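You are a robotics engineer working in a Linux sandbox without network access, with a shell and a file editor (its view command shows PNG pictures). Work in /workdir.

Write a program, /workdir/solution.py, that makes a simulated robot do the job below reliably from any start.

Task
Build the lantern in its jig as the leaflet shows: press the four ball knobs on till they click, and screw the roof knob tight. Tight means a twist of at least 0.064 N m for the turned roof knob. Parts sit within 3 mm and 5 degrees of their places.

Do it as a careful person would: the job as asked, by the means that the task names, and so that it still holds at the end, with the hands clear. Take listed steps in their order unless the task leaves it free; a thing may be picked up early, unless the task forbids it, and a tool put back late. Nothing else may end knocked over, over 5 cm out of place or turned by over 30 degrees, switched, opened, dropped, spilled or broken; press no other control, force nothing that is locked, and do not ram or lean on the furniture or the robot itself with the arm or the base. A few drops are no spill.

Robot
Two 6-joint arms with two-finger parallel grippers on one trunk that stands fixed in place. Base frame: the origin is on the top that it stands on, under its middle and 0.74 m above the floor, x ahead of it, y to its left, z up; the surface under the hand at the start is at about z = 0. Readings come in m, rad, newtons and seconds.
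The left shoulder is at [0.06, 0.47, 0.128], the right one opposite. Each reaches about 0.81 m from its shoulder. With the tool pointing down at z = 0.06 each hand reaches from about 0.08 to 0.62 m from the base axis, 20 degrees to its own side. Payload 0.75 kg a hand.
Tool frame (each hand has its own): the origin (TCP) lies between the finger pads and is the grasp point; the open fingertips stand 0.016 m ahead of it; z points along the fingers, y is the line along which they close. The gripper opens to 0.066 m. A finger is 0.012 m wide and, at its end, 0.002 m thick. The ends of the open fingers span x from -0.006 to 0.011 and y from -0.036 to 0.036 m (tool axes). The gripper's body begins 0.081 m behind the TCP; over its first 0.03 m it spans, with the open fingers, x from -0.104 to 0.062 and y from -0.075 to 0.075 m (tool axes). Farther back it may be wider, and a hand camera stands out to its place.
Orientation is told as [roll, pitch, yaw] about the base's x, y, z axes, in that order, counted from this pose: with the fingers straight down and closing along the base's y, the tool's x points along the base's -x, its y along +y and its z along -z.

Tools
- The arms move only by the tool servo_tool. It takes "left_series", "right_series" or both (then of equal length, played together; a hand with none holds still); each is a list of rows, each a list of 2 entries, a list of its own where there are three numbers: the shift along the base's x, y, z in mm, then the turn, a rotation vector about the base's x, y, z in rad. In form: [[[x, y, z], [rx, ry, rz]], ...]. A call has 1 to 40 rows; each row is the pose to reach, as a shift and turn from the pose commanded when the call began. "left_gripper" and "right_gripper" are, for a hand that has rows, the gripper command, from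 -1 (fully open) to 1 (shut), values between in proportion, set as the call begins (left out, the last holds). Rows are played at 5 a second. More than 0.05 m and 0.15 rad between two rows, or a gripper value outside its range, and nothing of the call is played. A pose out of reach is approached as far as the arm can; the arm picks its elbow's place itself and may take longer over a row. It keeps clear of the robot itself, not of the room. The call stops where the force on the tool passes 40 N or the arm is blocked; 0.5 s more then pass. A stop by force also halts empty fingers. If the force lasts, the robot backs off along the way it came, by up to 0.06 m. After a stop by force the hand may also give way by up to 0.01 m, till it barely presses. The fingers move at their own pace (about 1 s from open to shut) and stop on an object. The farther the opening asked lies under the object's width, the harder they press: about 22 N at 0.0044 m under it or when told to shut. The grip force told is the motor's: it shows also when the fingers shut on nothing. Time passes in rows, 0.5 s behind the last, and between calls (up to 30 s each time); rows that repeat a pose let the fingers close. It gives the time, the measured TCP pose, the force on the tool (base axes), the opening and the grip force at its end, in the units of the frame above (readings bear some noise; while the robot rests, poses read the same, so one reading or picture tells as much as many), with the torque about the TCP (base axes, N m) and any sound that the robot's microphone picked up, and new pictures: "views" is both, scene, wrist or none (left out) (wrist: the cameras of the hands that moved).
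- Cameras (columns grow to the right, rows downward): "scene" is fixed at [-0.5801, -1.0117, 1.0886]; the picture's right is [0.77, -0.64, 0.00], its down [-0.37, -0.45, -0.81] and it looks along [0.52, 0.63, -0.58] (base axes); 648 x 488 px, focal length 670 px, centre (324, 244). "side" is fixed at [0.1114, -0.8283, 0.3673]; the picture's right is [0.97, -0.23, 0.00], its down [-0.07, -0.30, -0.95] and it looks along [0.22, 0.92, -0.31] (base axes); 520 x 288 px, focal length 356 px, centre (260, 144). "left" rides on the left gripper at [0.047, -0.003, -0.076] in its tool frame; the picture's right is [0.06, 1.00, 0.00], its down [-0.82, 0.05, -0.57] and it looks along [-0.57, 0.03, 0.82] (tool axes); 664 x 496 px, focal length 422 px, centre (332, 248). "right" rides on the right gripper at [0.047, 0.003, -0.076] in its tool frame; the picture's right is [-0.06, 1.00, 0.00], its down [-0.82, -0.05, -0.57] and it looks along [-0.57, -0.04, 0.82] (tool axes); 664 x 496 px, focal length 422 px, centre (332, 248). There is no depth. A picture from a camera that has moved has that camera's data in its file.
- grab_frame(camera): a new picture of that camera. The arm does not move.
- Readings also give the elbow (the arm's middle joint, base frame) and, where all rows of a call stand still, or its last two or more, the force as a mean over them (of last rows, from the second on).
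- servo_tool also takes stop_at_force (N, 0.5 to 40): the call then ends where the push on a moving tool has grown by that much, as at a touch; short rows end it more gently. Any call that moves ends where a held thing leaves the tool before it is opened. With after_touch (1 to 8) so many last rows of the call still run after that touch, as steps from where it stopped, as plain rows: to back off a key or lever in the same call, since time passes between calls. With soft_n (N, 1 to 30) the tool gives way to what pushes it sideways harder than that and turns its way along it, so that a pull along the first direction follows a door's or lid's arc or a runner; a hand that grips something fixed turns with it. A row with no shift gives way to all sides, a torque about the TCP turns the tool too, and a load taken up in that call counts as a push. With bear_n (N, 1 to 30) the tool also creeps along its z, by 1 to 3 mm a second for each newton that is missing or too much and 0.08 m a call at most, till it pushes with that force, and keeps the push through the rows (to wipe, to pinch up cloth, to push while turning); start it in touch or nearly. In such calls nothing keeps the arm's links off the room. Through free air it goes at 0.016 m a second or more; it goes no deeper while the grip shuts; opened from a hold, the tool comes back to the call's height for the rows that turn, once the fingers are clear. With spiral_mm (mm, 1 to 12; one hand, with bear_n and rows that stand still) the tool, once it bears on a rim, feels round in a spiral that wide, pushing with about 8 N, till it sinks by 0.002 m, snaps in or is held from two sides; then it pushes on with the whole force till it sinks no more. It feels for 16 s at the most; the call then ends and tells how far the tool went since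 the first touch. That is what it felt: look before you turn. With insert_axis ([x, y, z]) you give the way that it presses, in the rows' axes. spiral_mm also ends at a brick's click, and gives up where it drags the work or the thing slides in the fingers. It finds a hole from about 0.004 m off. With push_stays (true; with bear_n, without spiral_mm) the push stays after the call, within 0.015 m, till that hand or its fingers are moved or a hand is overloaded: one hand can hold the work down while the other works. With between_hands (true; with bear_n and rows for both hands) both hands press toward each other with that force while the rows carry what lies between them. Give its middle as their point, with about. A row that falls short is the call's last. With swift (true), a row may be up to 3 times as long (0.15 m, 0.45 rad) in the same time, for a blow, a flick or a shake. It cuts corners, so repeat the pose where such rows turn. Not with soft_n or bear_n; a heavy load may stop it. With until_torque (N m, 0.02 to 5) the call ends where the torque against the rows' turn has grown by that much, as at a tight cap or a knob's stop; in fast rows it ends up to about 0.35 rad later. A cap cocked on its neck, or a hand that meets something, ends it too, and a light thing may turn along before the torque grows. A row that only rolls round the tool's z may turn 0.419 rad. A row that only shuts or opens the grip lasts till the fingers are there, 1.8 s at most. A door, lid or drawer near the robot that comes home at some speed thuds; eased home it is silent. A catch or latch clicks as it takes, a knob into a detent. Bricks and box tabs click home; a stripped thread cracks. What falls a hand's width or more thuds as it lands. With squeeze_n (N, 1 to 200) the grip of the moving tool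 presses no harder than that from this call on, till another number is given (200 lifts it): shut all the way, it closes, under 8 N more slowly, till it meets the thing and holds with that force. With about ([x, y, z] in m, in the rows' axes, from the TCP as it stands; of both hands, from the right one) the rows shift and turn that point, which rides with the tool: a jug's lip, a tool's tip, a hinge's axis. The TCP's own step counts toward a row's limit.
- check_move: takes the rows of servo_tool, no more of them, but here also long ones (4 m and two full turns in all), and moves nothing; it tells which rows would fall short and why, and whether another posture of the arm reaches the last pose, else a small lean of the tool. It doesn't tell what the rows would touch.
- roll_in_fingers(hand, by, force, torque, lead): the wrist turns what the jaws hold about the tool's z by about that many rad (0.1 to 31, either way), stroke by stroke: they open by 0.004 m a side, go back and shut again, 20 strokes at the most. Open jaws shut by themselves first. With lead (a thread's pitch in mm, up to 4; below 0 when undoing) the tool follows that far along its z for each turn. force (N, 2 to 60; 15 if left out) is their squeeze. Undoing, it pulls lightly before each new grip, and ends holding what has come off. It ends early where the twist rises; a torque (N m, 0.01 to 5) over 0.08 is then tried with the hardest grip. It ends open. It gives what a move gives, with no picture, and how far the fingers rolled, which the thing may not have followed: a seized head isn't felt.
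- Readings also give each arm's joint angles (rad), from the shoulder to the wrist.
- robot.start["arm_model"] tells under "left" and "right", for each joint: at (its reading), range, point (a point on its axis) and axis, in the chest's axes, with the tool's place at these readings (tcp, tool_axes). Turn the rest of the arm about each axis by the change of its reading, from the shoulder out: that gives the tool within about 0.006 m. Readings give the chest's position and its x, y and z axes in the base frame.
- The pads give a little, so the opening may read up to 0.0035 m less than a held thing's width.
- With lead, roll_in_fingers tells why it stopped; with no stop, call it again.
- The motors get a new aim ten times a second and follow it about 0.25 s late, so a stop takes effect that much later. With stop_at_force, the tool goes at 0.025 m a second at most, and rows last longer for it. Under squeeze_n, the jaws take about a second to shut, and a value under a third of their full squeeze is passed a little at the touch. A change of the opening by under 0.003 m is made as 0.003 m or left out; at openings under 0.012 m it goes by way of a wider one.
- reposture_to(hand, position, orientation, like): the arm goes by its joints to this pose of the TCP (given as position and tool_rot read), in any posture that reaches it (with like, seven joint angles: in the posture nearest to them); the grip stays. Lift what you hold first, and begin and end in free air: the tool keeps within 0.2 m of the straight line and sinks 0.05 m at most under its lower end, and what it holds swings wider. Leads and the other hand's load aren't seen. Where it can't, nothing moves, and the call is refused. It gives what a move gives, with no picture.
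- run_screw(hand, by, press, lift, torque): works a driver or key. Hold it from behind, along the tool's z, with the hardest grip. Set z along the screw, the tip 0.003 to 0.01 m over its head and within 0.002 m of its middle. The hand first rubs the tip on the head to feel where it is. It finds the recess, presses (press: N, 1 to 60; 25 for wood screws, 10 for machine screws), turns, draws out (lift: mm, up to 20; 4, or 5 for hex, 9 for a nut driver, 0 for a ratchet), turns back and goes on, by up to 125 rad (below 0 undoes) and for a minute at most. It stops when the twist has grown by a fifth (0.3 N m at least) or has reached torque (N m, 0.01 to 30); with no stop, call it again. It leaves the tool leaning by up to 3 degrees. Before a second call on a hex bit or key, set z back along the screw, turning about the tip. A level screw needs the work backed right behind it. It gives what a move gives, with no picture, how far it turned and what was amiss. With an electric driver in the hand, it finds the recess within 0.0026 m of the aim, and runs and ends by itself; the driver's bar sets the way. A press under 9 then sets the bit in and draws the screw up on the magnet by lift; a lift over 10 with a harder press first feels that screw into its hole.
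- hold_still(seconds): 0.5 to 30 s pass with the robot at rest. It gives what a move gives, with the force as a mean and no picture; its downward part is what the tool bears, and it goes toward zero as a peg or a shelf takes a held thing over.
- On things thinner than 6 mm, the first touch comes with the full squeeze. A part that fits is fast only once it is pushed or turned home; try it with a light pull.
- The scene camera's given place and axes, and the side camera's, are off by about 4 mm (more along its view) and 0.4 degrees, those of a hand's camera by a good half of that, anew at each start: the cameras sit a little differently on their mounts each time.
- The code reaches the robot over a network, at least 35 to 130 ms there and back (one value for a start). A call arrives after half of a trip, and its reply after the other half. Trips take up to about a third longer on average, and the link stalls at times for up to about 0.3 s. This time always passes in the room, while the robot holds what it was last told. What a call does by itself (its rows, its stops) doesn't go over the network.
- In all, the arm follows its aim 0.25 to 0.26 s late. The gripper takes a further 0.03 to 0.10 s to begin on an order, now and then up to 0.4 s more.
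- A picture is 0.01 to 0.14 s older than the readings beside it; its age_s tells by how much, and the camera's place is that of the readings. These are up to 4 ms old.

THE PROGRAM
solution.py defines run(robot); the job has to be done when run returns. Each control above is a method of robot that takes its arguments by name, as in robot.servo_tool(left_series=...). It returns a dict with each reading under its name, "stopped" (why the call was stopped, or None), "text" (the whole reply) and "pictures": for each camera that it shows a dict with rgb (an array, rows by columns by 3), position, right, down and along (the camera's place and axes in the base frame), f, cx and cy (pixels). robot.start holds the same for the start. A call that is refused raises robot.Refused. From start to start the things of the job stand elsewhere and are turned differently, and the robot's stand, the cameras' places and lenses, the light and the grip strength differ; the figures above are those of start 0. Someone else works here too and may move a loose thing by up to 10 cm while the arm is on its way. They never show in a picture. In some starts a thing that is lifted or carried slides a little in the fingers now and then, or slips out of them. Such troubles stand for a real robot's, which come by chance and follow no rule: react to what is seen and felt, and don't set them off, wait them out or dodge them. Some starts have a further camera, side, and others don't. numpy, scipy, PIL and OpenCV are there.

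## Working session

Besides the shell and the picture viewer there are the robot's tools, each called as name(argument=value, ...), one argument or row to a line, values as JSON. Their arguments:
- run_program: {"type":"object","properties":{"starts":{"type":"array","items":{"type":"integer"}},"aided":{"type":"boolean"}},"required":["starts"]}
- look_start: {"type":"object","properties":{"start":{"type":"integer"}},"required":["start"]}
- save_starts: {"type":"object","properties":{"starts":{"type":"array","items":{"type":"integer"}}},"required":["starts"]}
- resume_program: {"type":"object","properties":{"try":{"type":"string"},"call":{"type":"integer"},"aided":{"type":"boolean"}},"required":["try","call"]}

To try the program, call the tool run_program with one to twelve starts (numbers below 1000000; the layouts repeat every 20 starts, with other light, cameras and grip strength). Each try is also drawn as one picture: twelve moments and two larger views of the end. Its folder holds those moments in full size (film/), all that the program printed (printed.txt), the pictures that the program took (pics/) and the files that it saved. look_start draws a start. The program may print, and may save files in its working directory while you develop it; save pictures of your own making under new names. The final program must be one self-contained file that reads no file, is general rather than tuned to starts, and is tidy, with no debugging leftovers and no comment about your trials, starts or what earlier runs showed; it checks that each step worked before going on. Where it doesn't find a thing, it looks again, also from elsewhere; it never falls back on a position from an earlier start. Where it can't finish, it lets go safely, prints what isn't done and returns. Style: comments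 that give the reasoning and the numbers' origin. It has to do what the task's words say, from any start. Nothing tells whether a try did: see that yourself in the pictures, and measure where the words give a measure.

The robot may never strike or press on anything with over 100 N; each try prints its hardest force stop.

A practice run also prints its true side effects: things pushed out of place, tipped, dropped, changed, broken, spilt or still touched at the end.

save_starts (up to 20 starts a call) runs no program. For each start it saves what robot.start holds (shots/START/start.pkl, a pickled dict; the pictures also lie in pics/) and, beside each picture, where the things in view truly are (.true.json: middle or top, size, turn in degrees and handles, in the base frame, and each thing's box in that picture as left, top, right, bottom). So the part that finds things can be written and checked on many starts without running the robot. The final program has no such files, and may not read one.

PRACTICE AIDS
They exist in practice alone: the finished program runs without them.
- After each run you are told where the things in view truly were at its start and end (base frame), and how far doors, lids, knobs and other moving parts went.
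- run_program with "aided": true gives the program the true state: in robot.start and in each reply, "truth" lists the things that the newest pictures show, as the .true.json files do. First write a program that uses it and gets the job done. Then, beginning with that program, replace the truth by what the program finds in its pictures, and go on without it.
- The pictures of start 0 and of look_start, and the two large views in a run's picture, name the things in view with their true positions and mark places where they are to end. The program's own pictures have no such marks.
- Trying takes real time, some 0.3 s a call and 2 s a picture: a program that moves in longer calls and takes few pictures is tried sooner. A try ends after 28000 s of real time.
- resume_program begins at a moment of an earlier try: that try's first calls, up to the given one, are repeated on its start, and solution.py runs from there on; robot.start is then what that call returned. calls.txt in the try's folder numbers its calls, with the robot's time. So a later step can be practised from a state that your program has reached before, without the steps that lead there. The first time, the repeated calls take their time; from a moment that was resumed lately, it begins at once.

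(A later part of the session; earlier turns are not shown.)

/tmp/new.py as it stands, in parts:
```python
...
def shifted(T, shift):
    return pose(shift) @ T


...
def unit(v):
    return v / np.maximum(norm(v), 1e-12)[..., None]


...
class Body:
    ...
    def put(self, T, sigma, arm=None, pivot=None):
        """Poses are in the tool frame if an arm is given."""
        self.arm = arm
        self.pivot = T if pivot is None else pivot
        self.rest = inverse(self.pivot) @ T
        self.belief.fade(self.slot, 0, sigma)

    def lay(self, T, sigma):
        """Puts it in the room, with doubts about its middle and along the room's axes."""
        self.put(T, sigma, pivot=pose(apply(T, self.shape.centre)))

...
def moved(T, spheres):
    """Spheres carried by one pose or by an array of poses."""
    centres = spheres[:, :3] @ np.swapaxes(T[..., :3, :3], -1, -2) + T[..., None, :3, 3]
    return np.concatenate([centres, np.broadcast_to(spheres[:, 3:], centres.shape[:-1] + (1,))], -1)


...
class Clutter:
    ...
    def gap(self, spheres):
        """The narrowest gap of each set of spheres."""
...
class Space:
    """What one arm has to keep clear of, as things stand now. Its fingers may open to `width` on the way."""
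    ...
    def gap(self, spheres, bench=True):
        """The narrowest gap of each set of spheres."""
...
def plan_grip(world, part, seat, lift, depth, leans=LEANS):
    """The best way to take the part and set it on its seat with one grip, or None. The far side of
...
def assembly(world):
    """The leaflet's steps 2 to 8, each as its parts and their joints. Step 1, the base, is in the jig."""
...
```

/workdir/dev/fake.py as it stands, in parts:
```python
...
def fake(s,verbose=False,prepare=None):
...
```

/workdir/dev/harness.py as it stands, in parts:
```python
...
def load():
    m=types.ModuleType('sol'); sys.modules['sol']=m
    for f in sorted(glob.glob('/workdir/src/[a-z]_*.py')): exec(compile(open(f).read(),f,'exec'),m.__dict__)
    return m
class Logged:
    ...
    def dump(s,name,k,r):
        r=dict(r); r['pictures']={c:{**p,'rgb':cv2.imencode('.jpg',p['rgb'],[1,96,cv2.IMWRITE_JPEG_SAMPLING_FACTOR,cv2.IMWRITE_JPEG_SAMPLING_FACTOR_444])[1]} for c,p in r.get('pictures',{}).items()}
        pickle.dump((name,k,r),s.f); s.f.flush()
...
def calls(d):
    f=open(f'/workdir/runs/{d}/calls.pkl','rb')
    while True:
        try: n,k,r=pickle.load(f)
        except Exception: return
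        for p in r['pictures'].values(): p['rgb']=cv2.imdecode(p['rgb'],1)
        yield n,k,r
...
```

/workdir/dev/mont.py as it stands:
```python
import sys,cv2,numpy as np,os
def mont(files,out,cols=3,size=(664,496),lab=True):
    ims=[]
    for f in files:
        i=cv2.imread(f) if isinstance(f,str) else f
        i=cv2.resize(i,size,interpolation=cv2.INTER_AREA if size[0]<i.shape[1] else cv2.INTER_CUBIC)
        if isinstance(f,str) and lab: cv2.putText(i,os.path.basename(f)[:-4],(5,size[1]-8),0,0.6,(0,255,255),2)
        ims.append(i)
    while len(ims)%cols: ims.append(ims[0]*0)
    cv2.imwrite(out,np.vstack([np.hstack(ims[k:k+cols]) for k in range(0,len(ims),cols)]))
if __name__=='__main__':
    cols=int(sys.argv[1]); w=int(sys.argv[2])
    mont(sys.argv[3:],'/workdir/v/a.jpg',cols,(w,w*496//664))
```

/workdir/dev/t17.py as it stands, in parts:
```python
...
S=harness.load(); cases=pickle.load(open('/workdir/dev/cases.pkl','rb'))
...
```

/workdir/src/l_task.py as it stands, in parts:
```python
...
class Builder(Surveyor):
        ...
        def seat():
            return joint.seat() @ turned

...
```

run_program(
  starts=[5000,5001,5003,5005,5007,5008,5010,5012,5014,5015,5017,5019],
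)

```text
start 5000: the program ran to its end; ended at 1638 s after 755 calls; force stops 0; side effects: none; picture: runs/027_start5000/film.png
truly, at the start (base frame, m): corner post middle [0.247, 0.165, 0.083], turned -90.0 degrees; cross panel middle [0.247, 0.285, 0.064], turned -90.0 degrees; corner post middle [0.309, 0.165, 0.083], turned -90.0 degrees; cross panel middle [0.309, 0.285, 0.064], turned -90.0 degrees; corner post middle [0.371, 0.165, 0.083], turned -90.0 degrees; cross panel middle [0.371, 0.285, 0.064], turned -90.0 degrees; corner post middle [0.433, 0.165, 0.083], turned -90.0 degrees; cross panel middle [0.433, 0.285, 0.064], turned -90.0 degrees; pillar candle middle [0.486, 0.073, 0.033], turned -160.0 degrees; square top frame middle [0.3, -0.19, 0.017], turned -90.0 degrees; tin roof middle [0.496, -0.2, 0.035], turned 89.0 degrees; ball knob middle [0.409, -0.301, 0.01], turned -145.0 degrees; ball knob middle [0.365, -0.325, 0.01], turned 97.0 degrees; ball knob middle [0.503, -0.108, 0.01], turned -66.0 degrees; ball knob middle [0.276, -0.361, 0.01], turned -119.0 degrees; turned roof knob middle [0.496, 0.222, 0.022], turned 144.0 degrees
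truly, at the end (base frame, m): corner post middle [0.375, -0.047, 0.089], turned -90.0 degrees; cross panel middle [0.263, 0.009, 0.085], turned -90.0 degrees; corner post middle [0.263, 0.066, 0.089], turned -91.0 degrees; cross panel middle [0.32, 0.066, 0.085], turned 0.0 degrees; corner post middle [0.376, 0.065, 0.089], turned -90.0 degrees; cross panel middle [0.376, 0.009, 0.085], turned -90.0 degrees; corner post middle [0.263, -0.046, 0.089], turned -90.0 degrees; cross panel middle [0.32, -0.047, 0.085], turned 0.0 degrees; pillar candle middle [0.319, 0.009, 0.052], turned -178.0 degrees; square top frame middle [0.32, 0.01, 0.151], turned 180.0 degrees; tin roof middle [0.319, 0.01, 0.183], turned 90.0 degrees; ball knob middle [0.375, -0.047, 0.166], turned 142.0 degrees; ball knob middle [0.376, 0.065, 0.166], turned -137.0 degrees; ball knob middle [0.263, -0.046, 0.166], turned -30.0 degrees; ball knob middle [0.263, 0.066, 0.166], turned 78.0 degrees; turned roof knob middle [0.319, 0.01, 0.23], turned 180.0 degrees
The lantern is built, and its roof knob is tight.

start 5001: the program ran to its end; ended at 2016 s after 902 calls; force stops 0; side effects: none; picture: runs/027_start5001/film.png
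truly, at the start (base frame, m): corner post middle [0.247, 0.165, 0.083], turned -90.0 degrees; cross panel middle [0.247, 0.285, 0.064], turned -90.0 degrees; corner post middle [0.309, 0.165, 0.083], turned -90.0 degrees; cross panel middle [0.309, 0.285, 0.064], turned -90.0 degrees; corner post middle [0.371, 0.165, 0.083], turned -90.0 degrees; cross panel middle [0.371, 0.285, 0.064], turned -90.0 degrees; corner post middle [0.433, 0.165, 0.083], turned -90.0 degrees; cross panel middle [0.433, 0.285, 0.064], turned -90.0 degrees; pillar candle middle [0.449, -0.138, 0.033], turned 87.0 degrees; square top frame middle [0.3, -0.19, 0.017], turned -90.0 degrees; tin roof middle [0.576, -0.295, 0.035], turned 27.0 degrees; ball knob middle [0.178, -0.058, 0.01], turned 52.0 degrees; ball knob middle [0.443, -0.054, 0.01], turned -5.0 degrees; ball knob middle [0.422, -0.25, 0.01], turned -19.0 degrees; ball knob middle [0.161, -0.22, 0.01], turned 74.0 degrees; turned roof knob middle [0.122, 0.013, 0.022], turned -73.0 degrees
truly, at the end (base frame, m): corner post middle [0.375, -0.046, 0.089], turned 180.0 degrees; cross panel middle [0.263, 0.01, 0.085], turned -90.0 degrees; corner post middle [0.264, 0.067, 0.089], turned -91.0 degrees; cross panel middle [0.32, 0.067, 0.085], turned 0.0 degrees; corner post middle [0.376, 0.066, 0.089], turned -91.0 degrees; cross panel middle [0.375, 0.009, 0.085], turned -90.0 degrees; corner post middle [0.263, -0.045, 0.089], turned -90.0 degrees; cross panel middle [0.319, -0.046, 0.085], turned 0.0 degrees; pillar candle middle [0.319, 0.009, 0.052], turned 50.0 degrees; square top frame middle [0.32, 0.01, 0.151], turned 180.0 degrees; tin roof middle [0.32, 0.01, 0.183], turned 91.0 degrees; ball knob middle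 [0.376, 0.066, 0.166], turned 87.0 degrees; ball knob middle [0.263, -0.045, 0.166], turned 36.0 degrees; ball knob middle [0.375, -0.046, 0.166], turned 96.0 degrees; ball knob middle [0.264, 0.067, 0.166], turned -15.0 degrees; turned roof knob middle [0.32, 0.01, 0.23], turned 18.0 degrees
Setback with the ball knob: no hand reaches both the ball knob and its place.
Setback with the ball knob: no hand reaches both the ball knob and its place.
Setback with the ball knob: no free way for the right arm.
The lantern is built, and its roof knob is tight.

start 5003: the program ran to its end; ended at 1752 s after 849 calls; force stops 0; side effects: none; picture: runs/027_start5003/film.png
truly, at the start (base frame, m): corner post middle [0.247, 0.215, 0.083], turned -90.0 degrees; cross panel middle [0.247, 0.335, 0.064], turned -90.0 degrees; corner post middle [0.309, 0.215, 0.083], turned -90.0 degrees; cross panel middle [0.309, 0.335, 0.064], turned -90.0 degrees; corner post middle [0.371, 0.215, 0.083], turned -90.0 degrees; cross panel middle [0.371, 0.335, 0.064], turned -90.0 degrees; corner post middle [0.433, 0.215, 0.083], turned -90.0 degrees; cross panel middle [0.433, 0.335, 0.064], turned -90.0 degrees; pillar candle middle [0.553, 0.396, 0.033], turned 173.0 degrees; square top frame middle [0.3, -0.14, 0.017], turned -90.0 degrees; tin roof middle [0.442, -0.202, 0.035], turned -176.0 degrees; ball knob middle [0.408, -0.285, 0.01], turned 109.0 degrees; ball knob middle [0.145, -0.016, 0.01], turned -25.0 degrees; ball knob middle [0.191, -0.176, 0.01], turned -7.0 degrees; ball knob middle [0.119, -0.18, 0.01], turned 116.0 degrees; turned roof knob middle [0.173, -0.082, 0.022], turned 149.0 degrees
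truly, at the end (base frame, m): corner post middle [0.376, 0.116, 0.089], turned 180.0 degrees; cross panel middle [0.263, 0.06, 0.085], turned 90.0 degrees; corner post middle [0.264, 0.116, 0.089], turned -90.0 degrees; cross panel middle [0.32, 0.116, 0.085], turned 0.0 degrees; corner post middle [0.263, 0.004, 0.089], turned -90.0 degrees; cross panel middle [0.376, 0.06, 0.085], turned -90.0 degrees; corner post middle [0.375, 0.004, 0.089], turned -91.0 degrees; cross panel middle [0.32, 0.004, 0.085], turned 0.0 degrees; pillar candle middle [0.319, 0.06, 0.052], turned 100.0 degrees; square top frame middle [0.32, 0.06, 0.151], turned -90.0 degrees; tin roof middle [0.319, 0.06, 0.183], turned -180.0 degrees; ball knob middle [0.263, 0.004, 0.166], turned 56.0 degrees; ball knob middle [0.264, 0.116, 0.166], turned 48.0 degrees; ball knob middle [0.375, 0.004, 0.166], turned -156.0 degrees; ball knob middle [0.376, 0.116, 0.166], turned 169.0 degrees; turned roof knob middle [0.319, 0.06, 0.23], turned 132.0 degrees
The lantern is built, and its roof knob is tight.

start 5005: the program ran to its end; ended at 1619 s after 764 calls; force stops 0; side effects: none; picture: runs/027_start5005/film.png
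truly, at the start (base frame, m): corner post middle [0.197, 0.115, 0.083], turned -90.0 degrees; cross panel middle [0.197, 0.235, 0.064], turned -90.0 degrees; corner post middle [0.259, 0.115, 0.083], turned -90.0 degrees; cross panel middle [0.259, 0.235, 0.064], turned -90.0 degrees; corner post middle [0.321, 0.115, 0.083], turned -90.0 degrees; cross panel middle [0.321, 0.235, 0.064], turned -90.0 degrees; corner post middle [0.383, 0.115, 0.083], turned -90.0 degrees; cross panel middle [0.383, 0.235, 0.064], turned -90.0 degrees; pillar candle middle [0.079, -0.056, 0.033], turned -3.0 degrees; square top frame middle [0.25, -0.24, 0.017], turned -90.0 degrees; tin roof middle [0.517, -0.341, 0.035], turned 72.0 degrees; ball knob middle [0.13, -0.122, 0.01], turned 39.0 degrees; ball knob middle [0.175, -0.367, 0.01], turned -31.0 degrees; ball knob middle [0.446, -0.241, 0.01], turned 123.0 degrees; ball knob middle [0.385, -0.202, 0.01], turned 72.0 degrees; turned roof knob middle [0.439, -0.087, 0.022], turned -15.0 degrees
truly, at the end (base frame, m): corner post middle [0.326, -0.097, 0.089], turned -90.0 degrees; cross panel middle [0.269, -0.097, 0.085], turned 179.0 degrees; corner post middle [0.214, -0.097, 0.089], turned -180.0 degrees; cross panel middle [0.213, -0.04, 0.085], turned -91.0 degrees; corner post middle [0.326, 0.015, 0.089], turned 180.0 degrees; cross panel middle [0.326, -0.041, 0.085], turned -90.0 degrees; corner post middle [0.214, 0.015, 0.089], turned -90.0 degrees; cross panel middle [0.27, 0.015, 0.085], turned -1.0 degrees; pillar candle middle [0.27, -0.041, 0.052], turned -57.0 degrees; square top frame middle [0.27, -0.041, 0.151], turned 180.0 degrees; tin roof middle [0.27, -0.041, 0.183], turned 88.0 degrees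; ball knob middle [0.213, -0.097, 0.166], turned 75.0 degrees; ball knob middle [0.326, 0.015, 0.166], turned -159.0 degrees; ball knob middle [0.214, 0.015, 0.166], turned -111.0 degrees; ball knob middle [0.326, -0.097, 0.166], turned 162.0 degrees; turned roof knob middle [0.27, -0.041, 0.23], turned -53.0 degrees
The lantern is built, and its roof knob is tight.

start 5007: the program ran to its end; ended at 1802 s after 864 calls; force stops 0; side effects: none; picture: runs/027_start5007/film.png
truly, at the start (base frame, m): corner post middle [0.247, 0.165, 0.083], turned -90.0 degrees; cross panel middle [0.247, 0.285, 0.064], turned -90.0 degrees; corner post middle [0.309, 0.165, 0.083], turned -90.0 degrees; cross panel middle [0.309, 0.285, 0.064], turned -90.0 degrees; corner post middle [0.371, 0.165, 0.083], turned -90.0 degrees; cross panel middle [0.371, 0.285, 0.064], turned -90.0 degrees; corner post middle [0.433, 0.165, 0.083], turned -90.0 degrees; cross panel middle [0.433, 0.285, 0.064], turned -90.0 degrees; pillar candle middle [0.598, 0.333, 0.033], turned -3.0 degrees; square top frame middle [0.3, -0.19, 0.017], turned -90.0 degrees; tin roof middle [0.454, -0.159, 0.035], turned -14.0 degrees; ball knob middle [0.504, -0.277, 0.01], turned 75.0 degrees; ball knob middle [0.429, -0.391, 0.01], turned 110.0 degrees; ball knob middle [0.053, -0.322, 0.01], turned -19.0 degrees; ball knob middle [0.289, -0.31, 0.01], turned -66.0 degrees; turned roof knob middle [0.434, -0.333, 0.022], turned 15.0 degrees
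truly, at the end (base frame, m): corner post middle [0.375, -0.046, 0.089], turned -91.0 degrees; cross panel middle [0.263, 0.011, 0.085], turned -91.0 degrees; corner post middle [0.265, 0.067, 0.089], turned -90.0 degrees; cross panel middle [0.32, 0.067, 0.085], turned 0.0 degrees; corner post middle [0.377, 0.066, 0.089], turned -91.0 degrees; cross panel middle [0.376, 0.01, 0.085], turned -91.0 degrees; corner post middle [0.263, -0.045, 0.089], turned -91.0 degrees; cross panel middle [0.319, -0.046, 0.085], turned -1.0 degrees; pillar candle middle [0.319, 0.01, 0.052], turned -94.0 degrees; square top frame middle [0.32, 0.01, 0.151], turned 179.0 degrees; tin roof middle [0.32, 0.01, 0.183], turned 0.0 degrees; ball knob middle [0.375, -0.046, 0.166], turned 20.0 degrees; ball knob middle [0.263, -0.045, 0.166], turned -107.0 degrees; ball knob middle [0.265, 0.067, 0.166], turned 161.0 degrees; ball knob middle [0.377, 0.066, 0.166], turned 60.0 degrees; turned roof knob middle [0.32, 0.01, 0.23], turned 141.0 degrees
The lantern is built, and its roof knob is tight.

start 5008: the program ran to its end; ended at 1624 s after 766 calls; force stops 0; side effects: none; picture: runs/027_start5008/film.png
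truly, at the start (base frame, m): corner post middle [0.247, 0.115, 0.083], turned -90.0 degrees; cross panel middle [0.247, 0.235, 0.064], turned -90.0 degrees; corner post middle [0.309, 0.115, 0.083], turned -90.0 degrees; cross panel middle [0.309, 0.235, 0.064], turned -90.0 degrees; corner post middle [0.371, 0.115, 0.083], turned -90.0 degrees; cross panel middle [0.371, 0.235, 0.064], turned -90.0 degrees; corner post middle [0.433, 0.115, 0.083], turned -90.0 degrees; cross panel middle [0.433, 0.235, 0.064], turned -90.0 degrees; pillar candle middle [0.486, 0.023, 0.033], turned 48.0 degrees; square top frame middle [0.3, -0.24, 0.017], turned -90.0 degrees; tin roof middle [0.471, -0.204, 0.035], turned 96.0 degrees; ball knob middle [0.421, -0.289, 0.01], turned 178.0 degrees; ball knob middle [0.296, -0.414, 0.01], turned 156.0 degrees; ball knob middle [0.39, -0.381, 0.01], turned -166.0 degrees; ball knob middle [0.463, -0.331, 0.01], turned -56.0 degrees; turned roof knob middle [0.186, -0.163, 0.022], turned -35.0 degrees
truly, at the end (base frame, m): corner post middle [0.375, -0.097, 0.089], turned -91.0 degrees; cross panel middle [0.319, -0.097, 0.085], turned 179.0 degrees; corner post middle [0.263, -0.096, 0.089], turned 179.0 degrees; cross panel middle [0.263, -0.04, 0.085], turned -91.0 degrees; corner post middle [0.376, 0.015, 0.089], turned -91.0 degrees; cross panel middle [0.32, 0.016, 0.085], turned 0.0 degrees; corner post middle [0.264, 0.016, 0.089], turned 179.0 degrees; cross panel middle [0.376, -0.041, 0.085], turned -91.0 degrees; pillar candle middle [0.32, -0.04, 0.052], turned 101.0 degrees; square top frame middle [0.32, -0.041, 0.151], turned 180.0 degrees; tin roof middle [0.32, -0.04, 0.183], turned 90.0 degrees; ball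 knob middle [0.375, -0.097, 0.166], turned 104.0 degrees; ball knob middle [0.264, 0.016, 0.166], turned -41.0 degrees; ball knob middle [0.263, -0.096, 0.166], turned 13.0 degrees; ball knob middle [0.376, 0.015, 0.166], turned -112.0 degrees; turned roof knob middle [0.32, -0.04, 0.23], turned 55.0 degrees
The lantern is built, and its roof knob is tight.

start 5010: the program ran to its end; ended at 1662 s after 817 calls; force stops 0; side effects: none; picture: runs/027_start5010/film.png
truly, at the start (base frame, m): corner post middle [0.247, 0.165, 0.083], turned -90.0 degrees; cross panel middle [0.247, 0.285, 0.064], turned -90.0 degrees; corner post middle [0.309, 0.165, 0.083], turned -90.0 degrees; cross panel middle [0.309, 0.285, 0.064], turned -90.0 degrees; corner post middle [0.371, 0.165, 0.083], turned -90.0 degrees; cross panel middle [0.371, 0.285, 0.064], turned -90.0 degrees; corner post middle [0.433, 0.165, 0.083], turned -90.0 degrees; cross panel middle [0.433, 0.285, 0.064], turned -90.0 degrees; pillar candle middle [0.47, 0.047, 0.033], turned 28.0 degrees; square top frame middle [0.3, -0.19, 0.017], turned -90.0 degrees; tin roof middle [0.458, -0.198, 0.035], turned -102.0 degrees; ball knob middle [0.4, -0.377, 0.01], turned 99.0 degrees; ball knob middle [0.49, -0.098, 0.01], turned -132.0 degrees; ball knob middle [0.32, -0.336, 0.01], turned -49.0 degrees; ball knob middle [0.156, -0.288, 0.01], turned -160.0 degrees; turned roof knob middle [0.59, -0.251, 0.022], turned 124.0 degrees
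truly, at the end (base frame, m): corner post middle [0.376, -0.045, 0.089], turned -90.0 degrees; cross panel middle [0.264, 0.011, 0.085], turned -90.0 degrees; corner post middle [0.263, 0.067, 0.089], turned -90.0 degrees; cross panel middle [0.32, 0.067, 0.085], turned -1.0 degrees; corner post middle [0.375, 0.067, 0.089], turned -90.0 degrees; cross panel middle [0.375, 0.01, 0.085], turned -90.0 degrees; corner post middle [0.263, -0.045, 0.089], turned -90.0 degrees; cross panel middle [0.319, -0.045, 0.085], turned 0.0 degrees; pillar candle middle [0.32, 0.011, 0.052], turned 10.0 degrees; square top frame middle [0.319, 0.011, 0.151], turned 180.0 degrees; tin roof middle [0.319, 0.011, 0.183], turned -2.0 degrees; ball knob middle [0.263, -0.045, 0.166], turned -95.0 degrees; ball knob middle [0.376, -0.045, 0.166], turned -97.0 degrees; ball knob middle [0.375, 0.067, 0.166], turned 76.0 degrees; ball knob middle [0.263, 0.067, 0.166], turned 75.0 degrees; turned roof knob middle [0.319, 0.011, 0.23], turned 104.0 degrees
The lantern is built, and its roof knob is tight.

start 5012: the program ran to its end; ended at 1580 s after 736 calls; force stops 0; side effects: none; picture: runs/027_start5012/film.png
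truly, at the start (base frame, m): corner post middle [0.197, 0.265, 0.083], turned -90.0 degrees; cross panel middle [0.197, 0.385, 0.064], turned -90.0 degrees; corner post middle [0.259, 0.265, 0.083], turned -90.0 degrees; cross panel middle [0.259, 0.385, 0.064], turned -90.0 degrees; corner post middle [0.321, 0.265, 0.083], turned -90.0 degrees; cross panel middle [0.321, 0.385, 0.064], turned -90.0 degrees; corner post middle [0.383, 0.265, 0.083], turned -90.0 degrees; cross panel middle [0.383, 0.385, 0.064], turned -90.0 degrees; pillar candle middle [0.374, 0.518, 0.033], turned 51.0 degrees; square top frame middle [0.25, -0.09, 0.017], turned -90.0 degrees; tin roof middle [0.385, -0.278, 0.035], turned -161.0 degrees; ball knob middle [0.201, -0.256, 0.01], turned -18.0 degrees; ball knob middle [0.113, -0.044, 0.01], turned -123.0 degrees; ball knob middle [0.136, 0.032, 0.01], turned -90.0 degrees; ball knob middle [0.454, -0.067, 0.01], turned -29.0 degrees; turned roof knob middle [0.46, 0.117, 0.022], turned -141.0 degrees
truly, at the end (base frame, m): corner post middle [0.326, 0.166, 0.089], turned 180.0 degrees; cross panel middle [0.27, 0.167, 0.085], turned -180.0 degrees; corner post middle [0.214, 0.167, 0.089], turned 179.0 degrees; cross panel middle [0.213, 0.11, 0.085], turned -90.0 degrees; corner post middle [0.214, 0.055, 0.089], turned -90.0 degrees; cross panel middle [0.326, 0.11, 0.085], turned -90.0 degrees; corner post middle [0.326, 0.054, 0.089], turned -91.0 degrees; cross panel middle [0.27, 0.054, 0.085], turned 0.0 degrees; pillar candle middle [0.27, 0.111, 0.052], turned 176.0 degrees; square top frame middle [0.27, 0.11, 0.151], turned -90.0 degrees; tin roof middle [0.27, 0.11, 0.183], turned 0.0 degrees; ball knob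 middle [0.214, 0.055, 0.166], turned 109.0 degrees; ball knob middle [0.214, 0.167, 0.166], turned -109.0 degrees; ball knob middle [0.326, 0.054, 0.166], turned -45.0 degrees; turned roof knob middle [0.27, 0.11, 0.23], turned -123.0 degrees; turned pillar middle [0.335, -0.457, 0.082], turned -90.0 degrees
The lantern is built, and its roof knob is tight.

start 5014: the program ran to its end; ended at 1732 s after 800 calls; force stops 0; side effects: none; picture: runs/027_start5014/film.png
truly, at the start (base frame, m): corner post middle [0.247, 0.165, 0.083], turned -90.0 degrees; cross panel middle [0.247, 0.285, 0.064], turned -90.0 degrees; corner post middle [0.309, 0.165, 0.083], turned -90.0 degrees; cross panel middle [0.309, 0.285, 0.064], turned -90.0 degrees; corner post middle [0.371, 0.165, 0.083], turned -90.0 degrees; cross panel middle [0.371, 0.285, 0.064], turned -90.0 degrees; corner post middle [0.433, 0.165, 0.083], turned -90.0 degrees; cross panel middle [0.433, 0.285, 0.064], turned -90.0 degrees; pillar candle middle [0.508, 0.081, 0.033], turned 5.0 degrees; square top frame middle [0.3, -0.19, 0.017], turned -90.0 degrees; tin roof middle [0.465, -0.286, 0.035], turned -130.0 degrees; ball knob middle [0.149, -0.084, 0.01], turned 140.0 degrees; ball knob middle [0.528, -0.134, 0.01], turned -30.0 degrees; ball knob middle [0.536, -0.057, 0.01], turned -35.0 degrees; ball knob middle [0.498, 0.002, 0.01], turned 136.0 degrees; turned roof knob middle [0.483, -0.078, 0.022], turned -2.0 degrees
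truly, at the end (base frame, m): corner post middle [0.375, -0.046, 0.089], turned -91.0 degrees; cross panel middle [0.263, 0.011, 0.085], turned -90.0 degrees; corner post middle [0.264, 0.067, 0.089], turned -91.0 degrees; cross panel middle [0.32, 0.067, 0.085], turned 0.0 degrees; corner post middle [0.376, 0.066, 0.089], turned -90.0 degrees; cross panel middle [0.376, 0.009, 0.085], turned -91.0 degrees; corner post middle [0.263, -0.045, 0.089], turned -90.0 degrees; cross panel middle [0.319, -0.046, 0.085], turned 0.0 degrees; pillar candle middle [0.319, 0.011, 0.052], turned -49.0 degrees; square top frame middle [0.319, 0.01, 0.151], turned 179.0 degrees; tin roof middle [0.319, 0.01, 0.183], turned -1.0 degrees; ball knob middle [0.264, 0.067, 0.166], turned 139.0 degrees; ball knob middle [0.263, -0.045, 0.166], turned -13.0 degrees; ball knob middle [0.375, -0.046, 0.166], turned -18.0 degrees; ball knob middle [0.376, 0.066, 0.166], turned 135.0 degrees; turned roof knob middle [0.319, 0.01, 0.23], turned -38.0 degrees
The lantern is built, and its roof knob is tight.

start 5015: the program ran to its end; ended at 1681 s after 796 calls; force stops 0; side effects: none; picture: runs/027_start5015/film.png
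truly, at the start (base frame, m): corner post middle [0.247, 0.215, 0.083], turned -90.0 degrees; cross panel middle [0.247, 0.335, 0.064], turned -90.0 degrees; corner post middle [0.309, 0.215, 0.083], turned -90.0 degrees; cross panel middle [0.309, 0.335, 0.064], turned -90.0 degrees; corner post middle [0.371, 0.215, 0.083], turned -90.0 degrees; cross panel middle [0.371, 0.335, 0.064], turned -90.0 degrees; corner post middle [0.433, 0.215, 0.083], turned -90.0 degrees; cross panel middle [0.433, 0.335, 0.064], turned -90.0 degrees; pillar candle middle [0.507, -0.034, 0.033], turned -78.0 degrees; square top frame middle [0.3, -0.14, 0.017], turned -90.0 degrees; tin roof middle [0.47, -0.211, 0.035], turned -80.0 degrees; ball knob middle [0.183, 0.09, 0.01], turned 145.0 degrees; ball knob middle [0.391, -0.299, 0.01], turned 134.0 degrees; ball knob middle [0.431, -0.052, 0.01], turned -54.0 degrees; ball knob middle [0.273, -0.376, 0.01], turned 101.0 degrees; turned roof knob middle [0.467, 0.119, 0.022], turned 108.0 degrees
truly, at the end (base frame, m): corner post middle [0.375, 0.004, 0.089], turned 179.0 degrees; cross panel middle [0.263, 0.06, 0.085], turned -91.0 degrees; corner post middle [0.264, 0.117, 0.089], turned -91.0 degrees; cross panel middle [0.32, 0.117, 0.085], turned 0.0 degrees; corner post middle [0.376, 0.116, 0.089], turned -91.0 degrees; cross panel middle [0.376, 0.059, 0.085], turned -90.0 degrees; corner post middle [0.263, 0.005, 0.089], turned -91.0 degrees; cross panel middle [0.319, 0.004, 0.085], turned 0.0 degrees; pillar candle middle [0.319, 0.059, 0.052], turned -66.0 degrees; square top frame middle [0.32, 0.06, 0.151], turned -91.0 degrees; tin roof middle [0.32, 0.06, 0.183], turned -90.0 degrees; ball knob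 middle [0.376, 0.116, 0.166], turned 121.0 degrees; ball knob middle [0.264, 0.117, 0.166], turned -100.0 degrees; ball knob middle [0.263, 0.005, 0.166], turned -91.0 degrees; ball knob middle [0.375, 0.004, 0.166], turned -117.0 degrees; turned roof knob middle [0.32, 0.06, 0.23], turned 170.0 degrees
Setback with the candle: the right arm stopped: stopped in row 5 (right hand): the held thing left the tool; the commanded pose is now the measured one.
The lantern is built, and its roof knob is tight.

start 5017: the program ran to its end; ended at 1682 s after 797 calls; force stops 0; side effects: none; picture: runs/027_start5017/film.png
truly, at the start (base frame, m): corner post middle [0.247, 0.165, 0.083], turned -90.0 degrees; cross panel middle [0.247, 0.285, 0.064], turned -90.0 degrees; corner post middle [0.309, 0.165, 0.083], turned -90.0 degrees; cross panel middle [0.309, 0.285, 0.064], turned -90.0 degrees; corner post middle [0.371, 0.165, 0.083], turned -90.0 degrees; cross panel middle [0.371, 0.285, 0.064], turned -90.0 degrees; corner post middle [0.433, 0.165, 0.083], turned -90.0 degrees; cross panel middle [0.433, 0.285, 0.064], turned -90.0 degrees; pillar candle middle [0.421, -0.166, 0.033], turned 82.0 degrees; square top frame middle [0.3, -0.19, 0.017], turned -90.0 degrees; tin roof middle [0.506, -0.284, 0.035], turned 25.0 degrees; ball knob middle [0.217, -0.354, 0.01], turned -123.0 degrees; ball knob middle [0.452, -0.017, 0.01], turned 107.0 degrees; ball knob middle [0.514, -0.013, 0.01], turned 162.0 degrees; ball knob middle [0.443, -0.077, 0.01], turned -171.0 degrees; turned roof knob middle [0.17, -0.005, 0.022], turned -132.0 degrees
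truly, at the end (base frame, m): corner post middle [0.377, -0.046, 0.089], turned -91.0 degrees; cross panel middle [0.264, 0.01, 0.085], turned -90.0 degrees; corner post middle [0.265, 0.067, 0.089], turned -90.0 degrees; cross panel middle [0.321, 0.067, 0.085], turned 0.0 degrees; corner post middle [0.377, 0.066, 0.089], turned -90.0 degrees; cross panel middle [0.377, 0.01, 0.085], turned -90.0 degrees; corner post middle [0.264, -0.045, 0.089], turned -90.0 degrees; cross panel middle [0.32, -0.045, 0.085], turned 0.0 degrees; pillar candle middle [0.321, 0.011, 0.052], turned 29.0 degrees; square top frame middle [0.321, 0.01, 0.151], turned 180.0 degrees; tin roof middle [0.32, 0.009, 0.183], turned 180.0 degrees; ball knob middle [0.377, -0.046, 0.166], turned 39.0 degrees; ball knob middle [0.265, 0.067, 0.166], turned 76.0 degrees; ball knob middle [0.377, 0.066, 0.166], turned 163.0 degrees; ball knob middle [0.264, -0.045, 0.166], turned 136.0 degrees; turned roof knob middle [0.32, 0.009, 0.23], turned -168.0 degrees
The lantern is built, and its roof knob is tight.

start 5019: the program ran to its end; ended at 1706 s after 768 calls; force stops 0; side effects: none; picture: runs/027_start5019/film.png
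truly, at the start (base frame, m): corner post middle [0.247, 0.115, 0.083], turned -90.0 degrees; cross panel middle [0.247, 0.235, 0.064], turned -90.0 degrees; corner post middle [0.309, 0.115, 0.083], turned -90.0 degrees; cross panel middle [0.309, 0.235, 0.064], turned -90.0 degrees; corner post middle [0.371, 0.115, 0.083], turned -90.0 degrees; cross panel middle [0.371, 0.235, 0.064], turned -90.0 degrees; corner post middle [0.433, 0.115, 0.083], turned -90.0 degrees; cross panel middle [0.433, 0.235, 0.064], turned -90.0 degrees; pillar candle middle [0.474, -0.05, 0.033], turned 151.0 degrees; square top frame middle [0.3, -0.24, 0.017], turned -90.0 degrees; tin roof middle [0.491, -0.233, 0.035], turned 160.0 degrees; ball knob middle [0.19, -0.03, 0.01], turned -9.0 degrees; ball knob middle [0.108, -0.341, 0.01], turned 110.0 degrees; ball knob middle [0.553, -0.333, 0.01], turned 117.0 degrees; ball knob middle [0.105, -0.23, 0.01], turned -105.0 degrees; turned roof knob middle [0.529, 0.059, 0.022], turned 49.0 degrees
truly, at the end (base frame, m): corner post middle [0.376, -0.097, 0.089], turned -90.0 degrees; cross panel middle [0.319, -0.097, 0.085], turned 180.0 degrees; corner post middle [0.264, -0.097, 0.089], turned 180.0 degrees; cross panel middle [0.264, -0.04, 0.085], turned -90.0 degrees; corner post middle [0.375, 0.015, 0.089], turned -90.0 degrees; cross panel middle [0.32, 0.015, 0.085], turned 0.0 degrees; corner post middle [0.263, 0.015, 0.089], turned -180.0 degrees; cross panel middle [0.376, -0.041, 0.085], turned -90.0 degrees; pillar candle middle [0.319, -0.04, 0.052], turned -173.0 degrees; square top frame middle [0.319, -0.041, 0.151], turned 180.0 degrees; tin roof middle [0.319, -0.041, 0.183], turned -91.0 degrees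; ball knob middle [0.375, 0.015, 0.166], turned -8.0 degrees; ball knob middle [0.263, 0.015, 0.166], turned -50.0 degrees; ball knob middle [0.264, -0.097, 0.166], turned -172.0 degrees; ball knob middle [0.376, -0.097, 0.166], turned 21.0 degrees; turned roof knob middle [0.319, -0.041, 0.23], turned 47.0 degrees
The lantern is built, and its roof knob is tight.
```

View /workdir/runs/027_start5012/film.png

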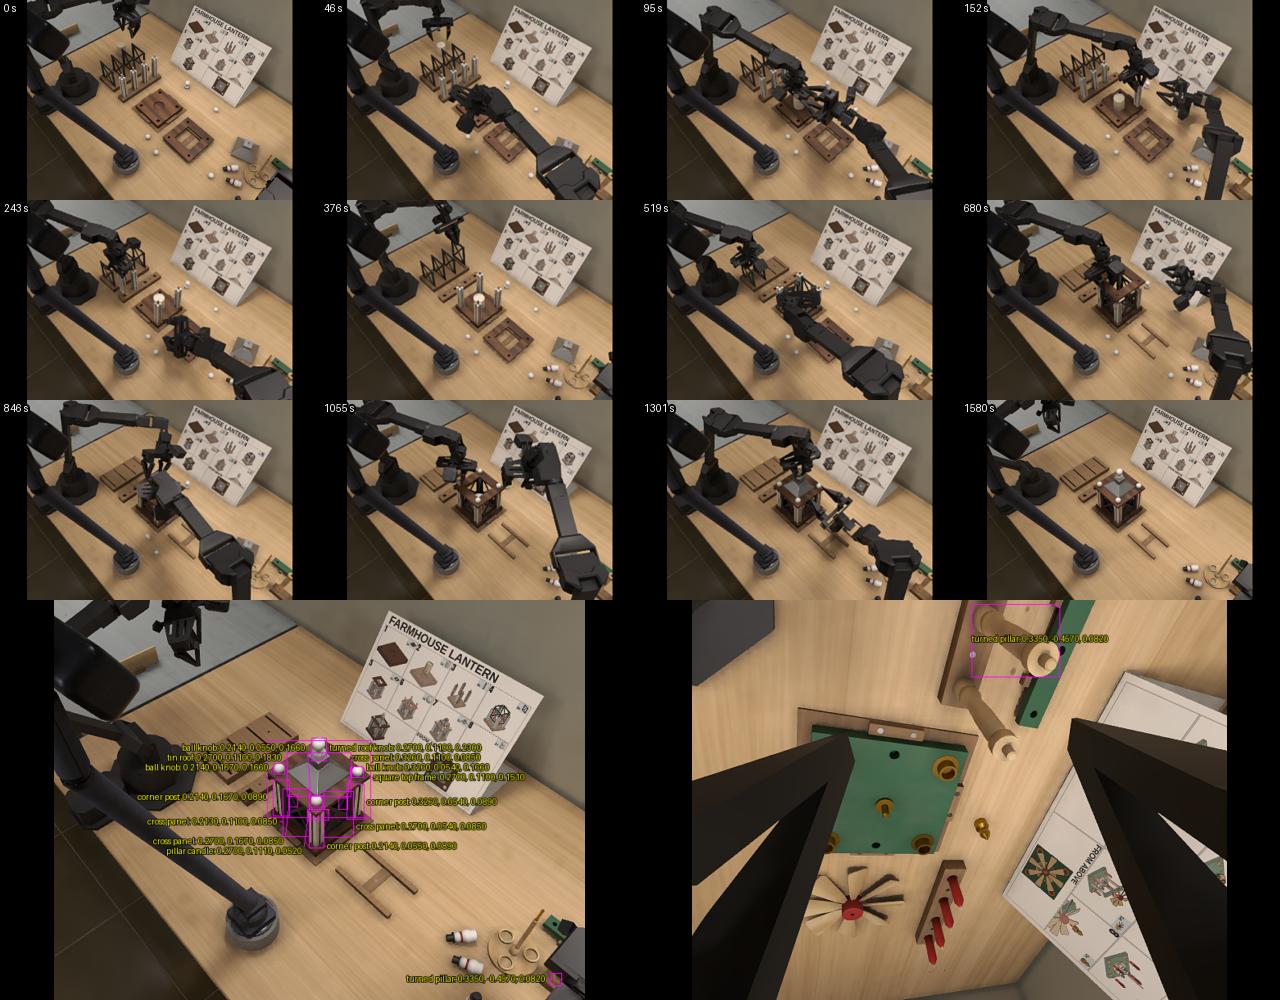

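```bash
cd /workdir && ls runs/027_start5012/pics | grep png | sort -n | tail -14 | tr '\n' ' '; echo; ls runs/027_start5012/film | tr '\n' ' '; echo; python3 - <<'E'
import json,glob,os
d='runs/027_start5001'
T={int(l.split()[0]):float(l.split()[1]) for l in open(d+'/calls.txt')}
fs=sorted(glob.glob(d+'/pics/*.json'),key=lambda f:(int(os.path.basename(f).split('_')[0]),f))
for f in fs:
    n=int(os.path.basename(f).split('_')[0])
    if 380<n<690:
        j=json.load(open(f)); print(os.path.basename(f)[:5],*[round(v*100) for v in j['position']],end='|')
E
```

```text
761_left.png 761_right.png 767_left.png 767_right.png 772_left.png 772_right.png 782_left.png 782_right.png 785_left.png 788_left.png 794_left.png 794_right.png 798_left.png 798_right.png 
00_0s.png 01_46s.png 02_95s.png 03_152s.png 04_243s.png 05_376s.png 06_519s.png 07_680s.png 08_846s.png 09_1055s.png 10_1301s.png 11_1580s.png 
389_l 31 6 38|389_r 36 -13 27|396_l 30 6 36|396_r 17 -16 26|404_l 31 5 34|404_r 17 -16 26|412_l 28 6 28|412_r 17 -16 26|415_l 24 31 25|418_l 24 29 20|428_l 26 0 38|428_r 9 -4 24|436_l 26 1 36|436_r 4 5 35|444_l 26 0 34|444_r 5 5 36|452_l 26 3 27|452_r 5 5 36|456_r 32 -25 15|459_r 30 -25 11|472_l 54 8 26|472_r 26 2 27|479_l 19 20 21|479_r 26 2 26|487_l 19 20 21|487_r 26 2 25|493_l 19 20 21|493_r 26 0 28|497_r 19 -22 14|500_r 17 -22 10|506_l 19 20 21|506_r 26 7 28|512_l 38 15 24|512_r 26 7 27|522_l 38 15 24|522_r 26 7 25|527_l 38 15 24|527_r 26 4 29|530_l 23 13 30|533_l 23 12 26|545_l 23 12 29|545_r 25 -43 35|547_r 43 -6 14|550_r 40 -2 31|552_r 48 -13 31|556_l 48 16 17|558_r 32 -17 14|560_l 43 20 13|565_r 46 -19 14|567_r 39 -9 31|568_l 52 14 19|575_l 47 22 14|583_r 49 -22 13|586_r 41 -5 15|592_r 42 -4 7|603_l 42 5 26|603_r 24 -11 26|609_l 17 11 25|609_r 24 -11 24|615_l 17 11 25|615_r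 25 -11 23|620_l 17 11 26|620_r 24 -13 27|624_r 24 -12 30|627_r 25 -10 26|636_l 19 47 34|636_r 24 -11 29|641_l 16 -6 16|644_l 17 -8 11|650_l 38 5 30|650_r 50 -5 18|656_l 38 5 28|656_r 15 -1 27|664_l 38 5 27|664_r 15 -1 27|669_l 36 6 31|669_r 15 -1 27|672_l 32 12 30|676_l 33 11 25|687_l 32 12 28|687_r 15 -1 27|
```

```bash
cd /workdir && P=runs/027_start5012/pics && Q=runs/027_start5001/pics && python3 dev/mont.py 3 560 $P/782_right.png $P/798_right.png $P/798_left.png $Q/550_right.png $Q/556_left.png $Q/586_right.png
```

```text
(no output)
```

View /workdir/v/a.jpg

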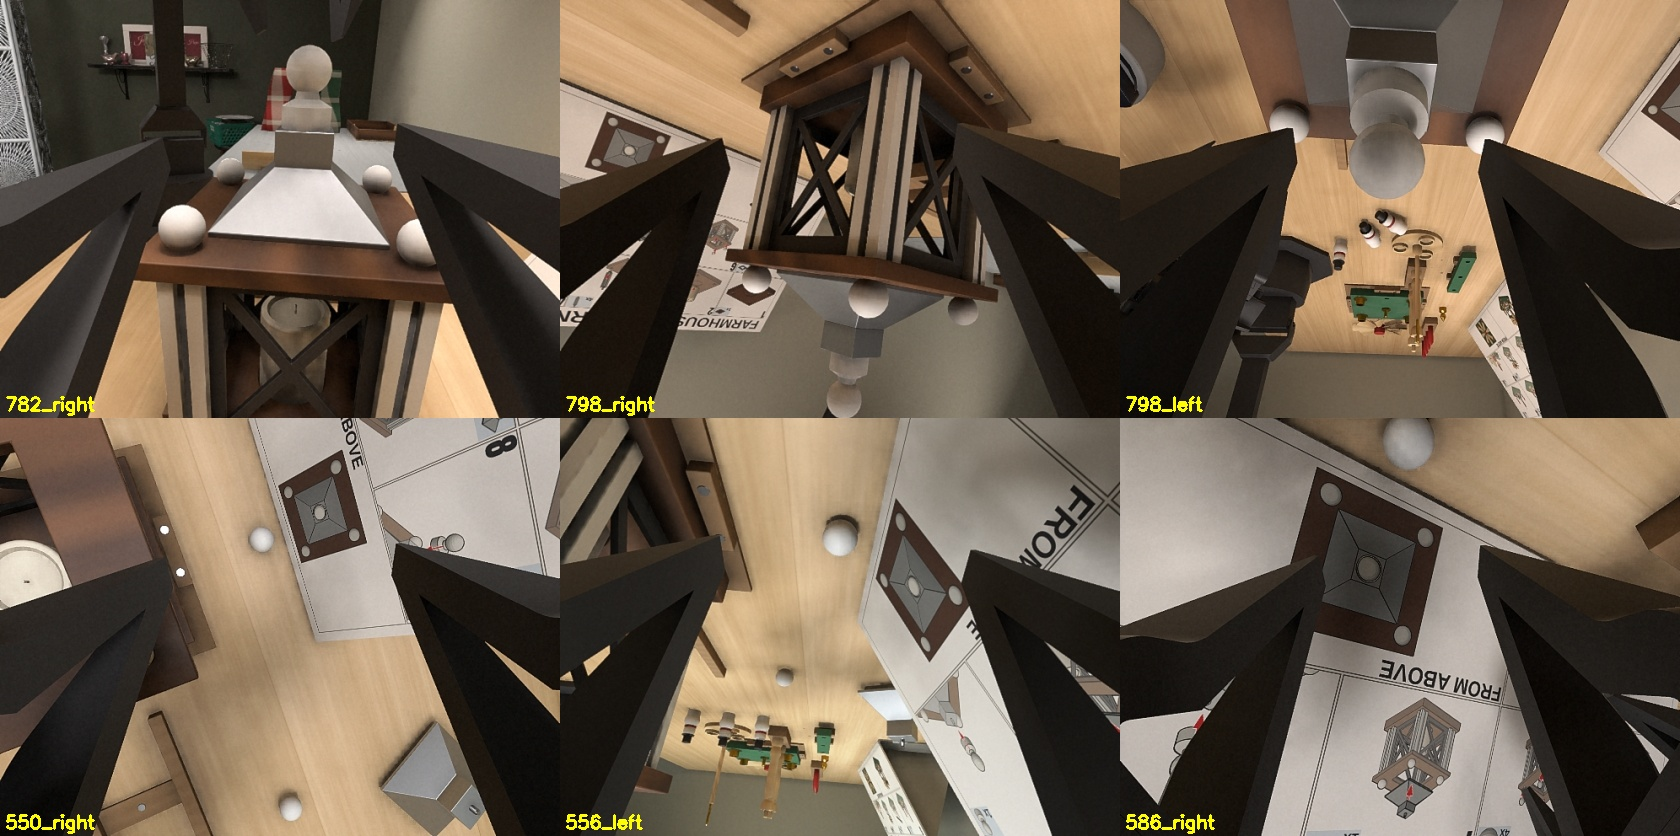

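```bash
cd /workdir && tail -c +1480 dev/fake.py; nproc; grep -h -B1 -A2 "SEARCH \(ball\|candle\|roof\)" runs/02[02]_start*/log.txt | grep -E "FETCH|SEARCH" | cut -c1-120 | head -24
```

```text
d; S.STIFFNESS=S.STIFFNESS*1e3
    for a in W.arms: a.sag*=0; a.command=a.reading; a.learn_lag=lambda s:None
    log=[]; S.note=lambda *a:(log.append(a),verbose and print('%d/%.0f'%(R.n,R.clock),*a)); S.told=lambda *a:None
    for b in W.landmarks+[W.leaflet]: b.pivot=S.offset(*BB[s])@b.pivot
    try: W.leaflet.pivot=pickle.load(open('/workdir/dev/leaflets.pkl','rb'))[s]
    except Exception: W.leaflet.pivot=S.offset(50)@W.leaflet.pivot
    for n,xy in truth_of(s):
        p=next((p for p in W.parts if p.name==n and not p.found),None)
        if p: p.put(S.pose(np.r_[xy,0]),S.STANDING); p.found=True
    for i,p in enumerate(p for p in W.parts if not p.found): p.put(S.offset(BB[s][0]-150,BB[s][1]+60+45*i),S.STANDING); p.found=True
    def look(*arms): R.clock+=.8; R.n+=1; R.pics+=len(arms); return types.SimpleNamespace(seek=lambda *a,**k:True,views=[],add=lambda *a:[])
    rig.look=look
    C=W.clutter; y=C.cells[...,1]*1e3-BB[s][1]; C.levels[:]=np.where(C.cells[...,0]>.19,np.where(y<-530,9,np.where(y<-480,3,0)),0)
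    plain=rig.sweep
    def sweep(arm,axis,grip,end,force=0.0):
        if force==1.5 and not W.knob.arm:
            h=(S.inverse(W.roof.T)@W.knob.T)[2,3]*1e3-S.KNOB_HOME; W.knob.put(S.offset(z=-min(h,.6))@W.knob.T,S.STANDING)
        return plain(arm,axis,grip,end,force)
    rig.sweep=sweep
    if prepare: prepare(S,rig)
    t=time.time()
    try:
        S.Builder=lambda r:rig; S.run(R)
        out='ok'
    except Exception as e: out='FAIL %r %s'%(e,[f.name+':%d'%f.lineno for f in traceback.extract_tb(e.__traceback__)][1:])
    print(s,BB[s],'sim %.0f calls %d pics %d cpu %.0f'%(R.clock,R.n,R.pics,time.time()-t),' '.join(a[1][:3]+':'+a[2][0]+a[3].replace('lean ','').replace(' cost ','/')+('z%.0f'%a[4][2] if a[1]=='frame' else '') for a in log if a[0]=='FETCH'),[a[1:] for a in log if a[0] in('STROKES','MISHAP','FAIL')][:3],out)
    return S,rig
if __name__=='__main__':
    for s in sys.argv[1:]: fake(int(s.strip('v')),s.endswith('v'))
2
455/924 SEARCH ball knob
645/1272 SEARCH roof knob
443/902 SEARCH ball knob
452/888 SEARCH ball knob
605/1252 SEARCH roof knob
527/1128 SEARCH ball knob
726/1552 SEARCH roof
432/907 SEARCH ball knob
564/1103 SEARCH ball knob
434/908 SEARCH ball knob
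```

```bash
cd /workdir && export OMP_NUM_THREADS=1 OPENBLAS_NUM_THREADS=1 && cat > dev/moved.py <<'E'
"""Offline: a loose part is displaced after its joint was chosen; does the blind robot still get it in?"""
import sys,io,contextlib; sys.path[:0]=['/workdir/dev']
import fake,harness,numpy as np,time,pickle
def one(s,seed,verbose=False):
    rnd=np.random.default_rng(1000*s+seed); out={}
    def prepare(S,rig):
        W=rig.world; name=['ball knob','ball knob','roof knob','roof','candle'][seed%5]
        for parts,joints in S.assembly(W):
            if parts[0].name==name: break
            for p,j in zip(parts,joints): p.put(j.seat(),S.STANDING); p.joint=j.name; p.firm=True
        rig.search=lambda *a:None; real=rig.set_in; skip=[rnd.integers(4) if name=='ball knob' else 0]
        def set_in(p,j):
            if skip[0]>0:
                skip[0]-=1; p.put(j.seat(),S.STANDING); p.joint=j.name; p.firm=True; return
            if 'part' not in out:
                T0=p.T; sp=S.Space(W,ignore=[p])
                for _ in range(500):
                    T=S.shifted(T0,np.r_[S.unit(rnd.standard_normal(2))*rnd.uniform(.04,.1),0])
                    g=S.moved(T,p.shape.filling)
                    if min(sp.gap(g,bench=False),W.clutter.gap(g))>6e-3: break
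                p.lay(T,S.STANDING); pl=S.plan_grip(W,p,j.seat(),S.LIFT,j.depth+j.over)
                out.update(part=p,name=name,at=(T[:2,3]*1e3).round(),joint=j.name,cost=pl.cost if pl else None,jig=(W.jig.T[:2,3]*1e3).round(),leaf=round(W.leaflet.T[0,3]*1e3))
                if pl and pl.cost<2.5 and not verbose: out['ok']=True; raise harness.Done
            real(p,j)
            if out['part'].done: out['ok']=True; raise harness.Done
        rig.set_in=set_in; rig.find_station=rig.find_parts=lambda:None
    buf=io.StringIO(); t=time.time()
    with contextlib.redirect_stdout(sys.stdout if verbose else buf), contextlib.suppress(harness.Done): fake.fake(s,verbose,prepare)
    out.pop('part'); L=[l for l in buf.getvalue().splitlines() if l.startswith('Setback') or 'FAIL ' in l]
    return dict(out,s=s,seed=seed,setbacks=len(L),first=L[0].split(': ')[-1][:30] if L else '',crash=[l[-200:] for l in L if 'FAIL ' in l],cpu=round(time.time()-t))
if __name__=='__main__':
    k=int(sys.argv[1]); R=[one(s,seed) for s in range(k,20,2) for seed in range(int(sys.argv[2]),int(sys.argv[3]))]
    pickle.dump(R,open(f'/tmp/moved{k}.pkl','wb'))
E
cat > dev/moved_sum.py <<'E'
import pickle,collections
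R=sum((pickle.load(open(f'/tmp/moved{k}.pkl','rb')) for k in (0,1)),[])
print(collections.Counter((r['name'],'ok' if r.get('ok') and not r['setbacks'] else 'late' if r.get('ok') else 'FAIL') for r in R))
for r in [r for r in R if not r.get('ok')][:30]: print(r['s'],r['seed'],r['name'],r['at'],'jig',r['jig'],'leaf',r['leaf'],r['joint'],r['cost'] and round(r['cost'],1),r['first'],r['crash'])
E
(timeout 560 python3 dev/moved.py 0 0 10 & timeout 560 python3 dev/moved.py 1 0 10; wait) 2>&1 | tail -5; python3 dev/moved_sum.py
```

```text
Counter({('ball knob', 'ok'): 78, ('roof knob', 'ok'): 40, ('roof', 'ok'): 40, ('candle', 'ok'): 40, ('ball knob', 'FAIL'): 2})
1 0 ball knob [429.  -4.] jig [320.  10.] leaf 500 dowel 2 None no hand reaches both the ball  []
17 1 ball knob [431.  31.] jig [320.  10.] leaf 549 dowel 1 None no hand reaches both the ball  []
```

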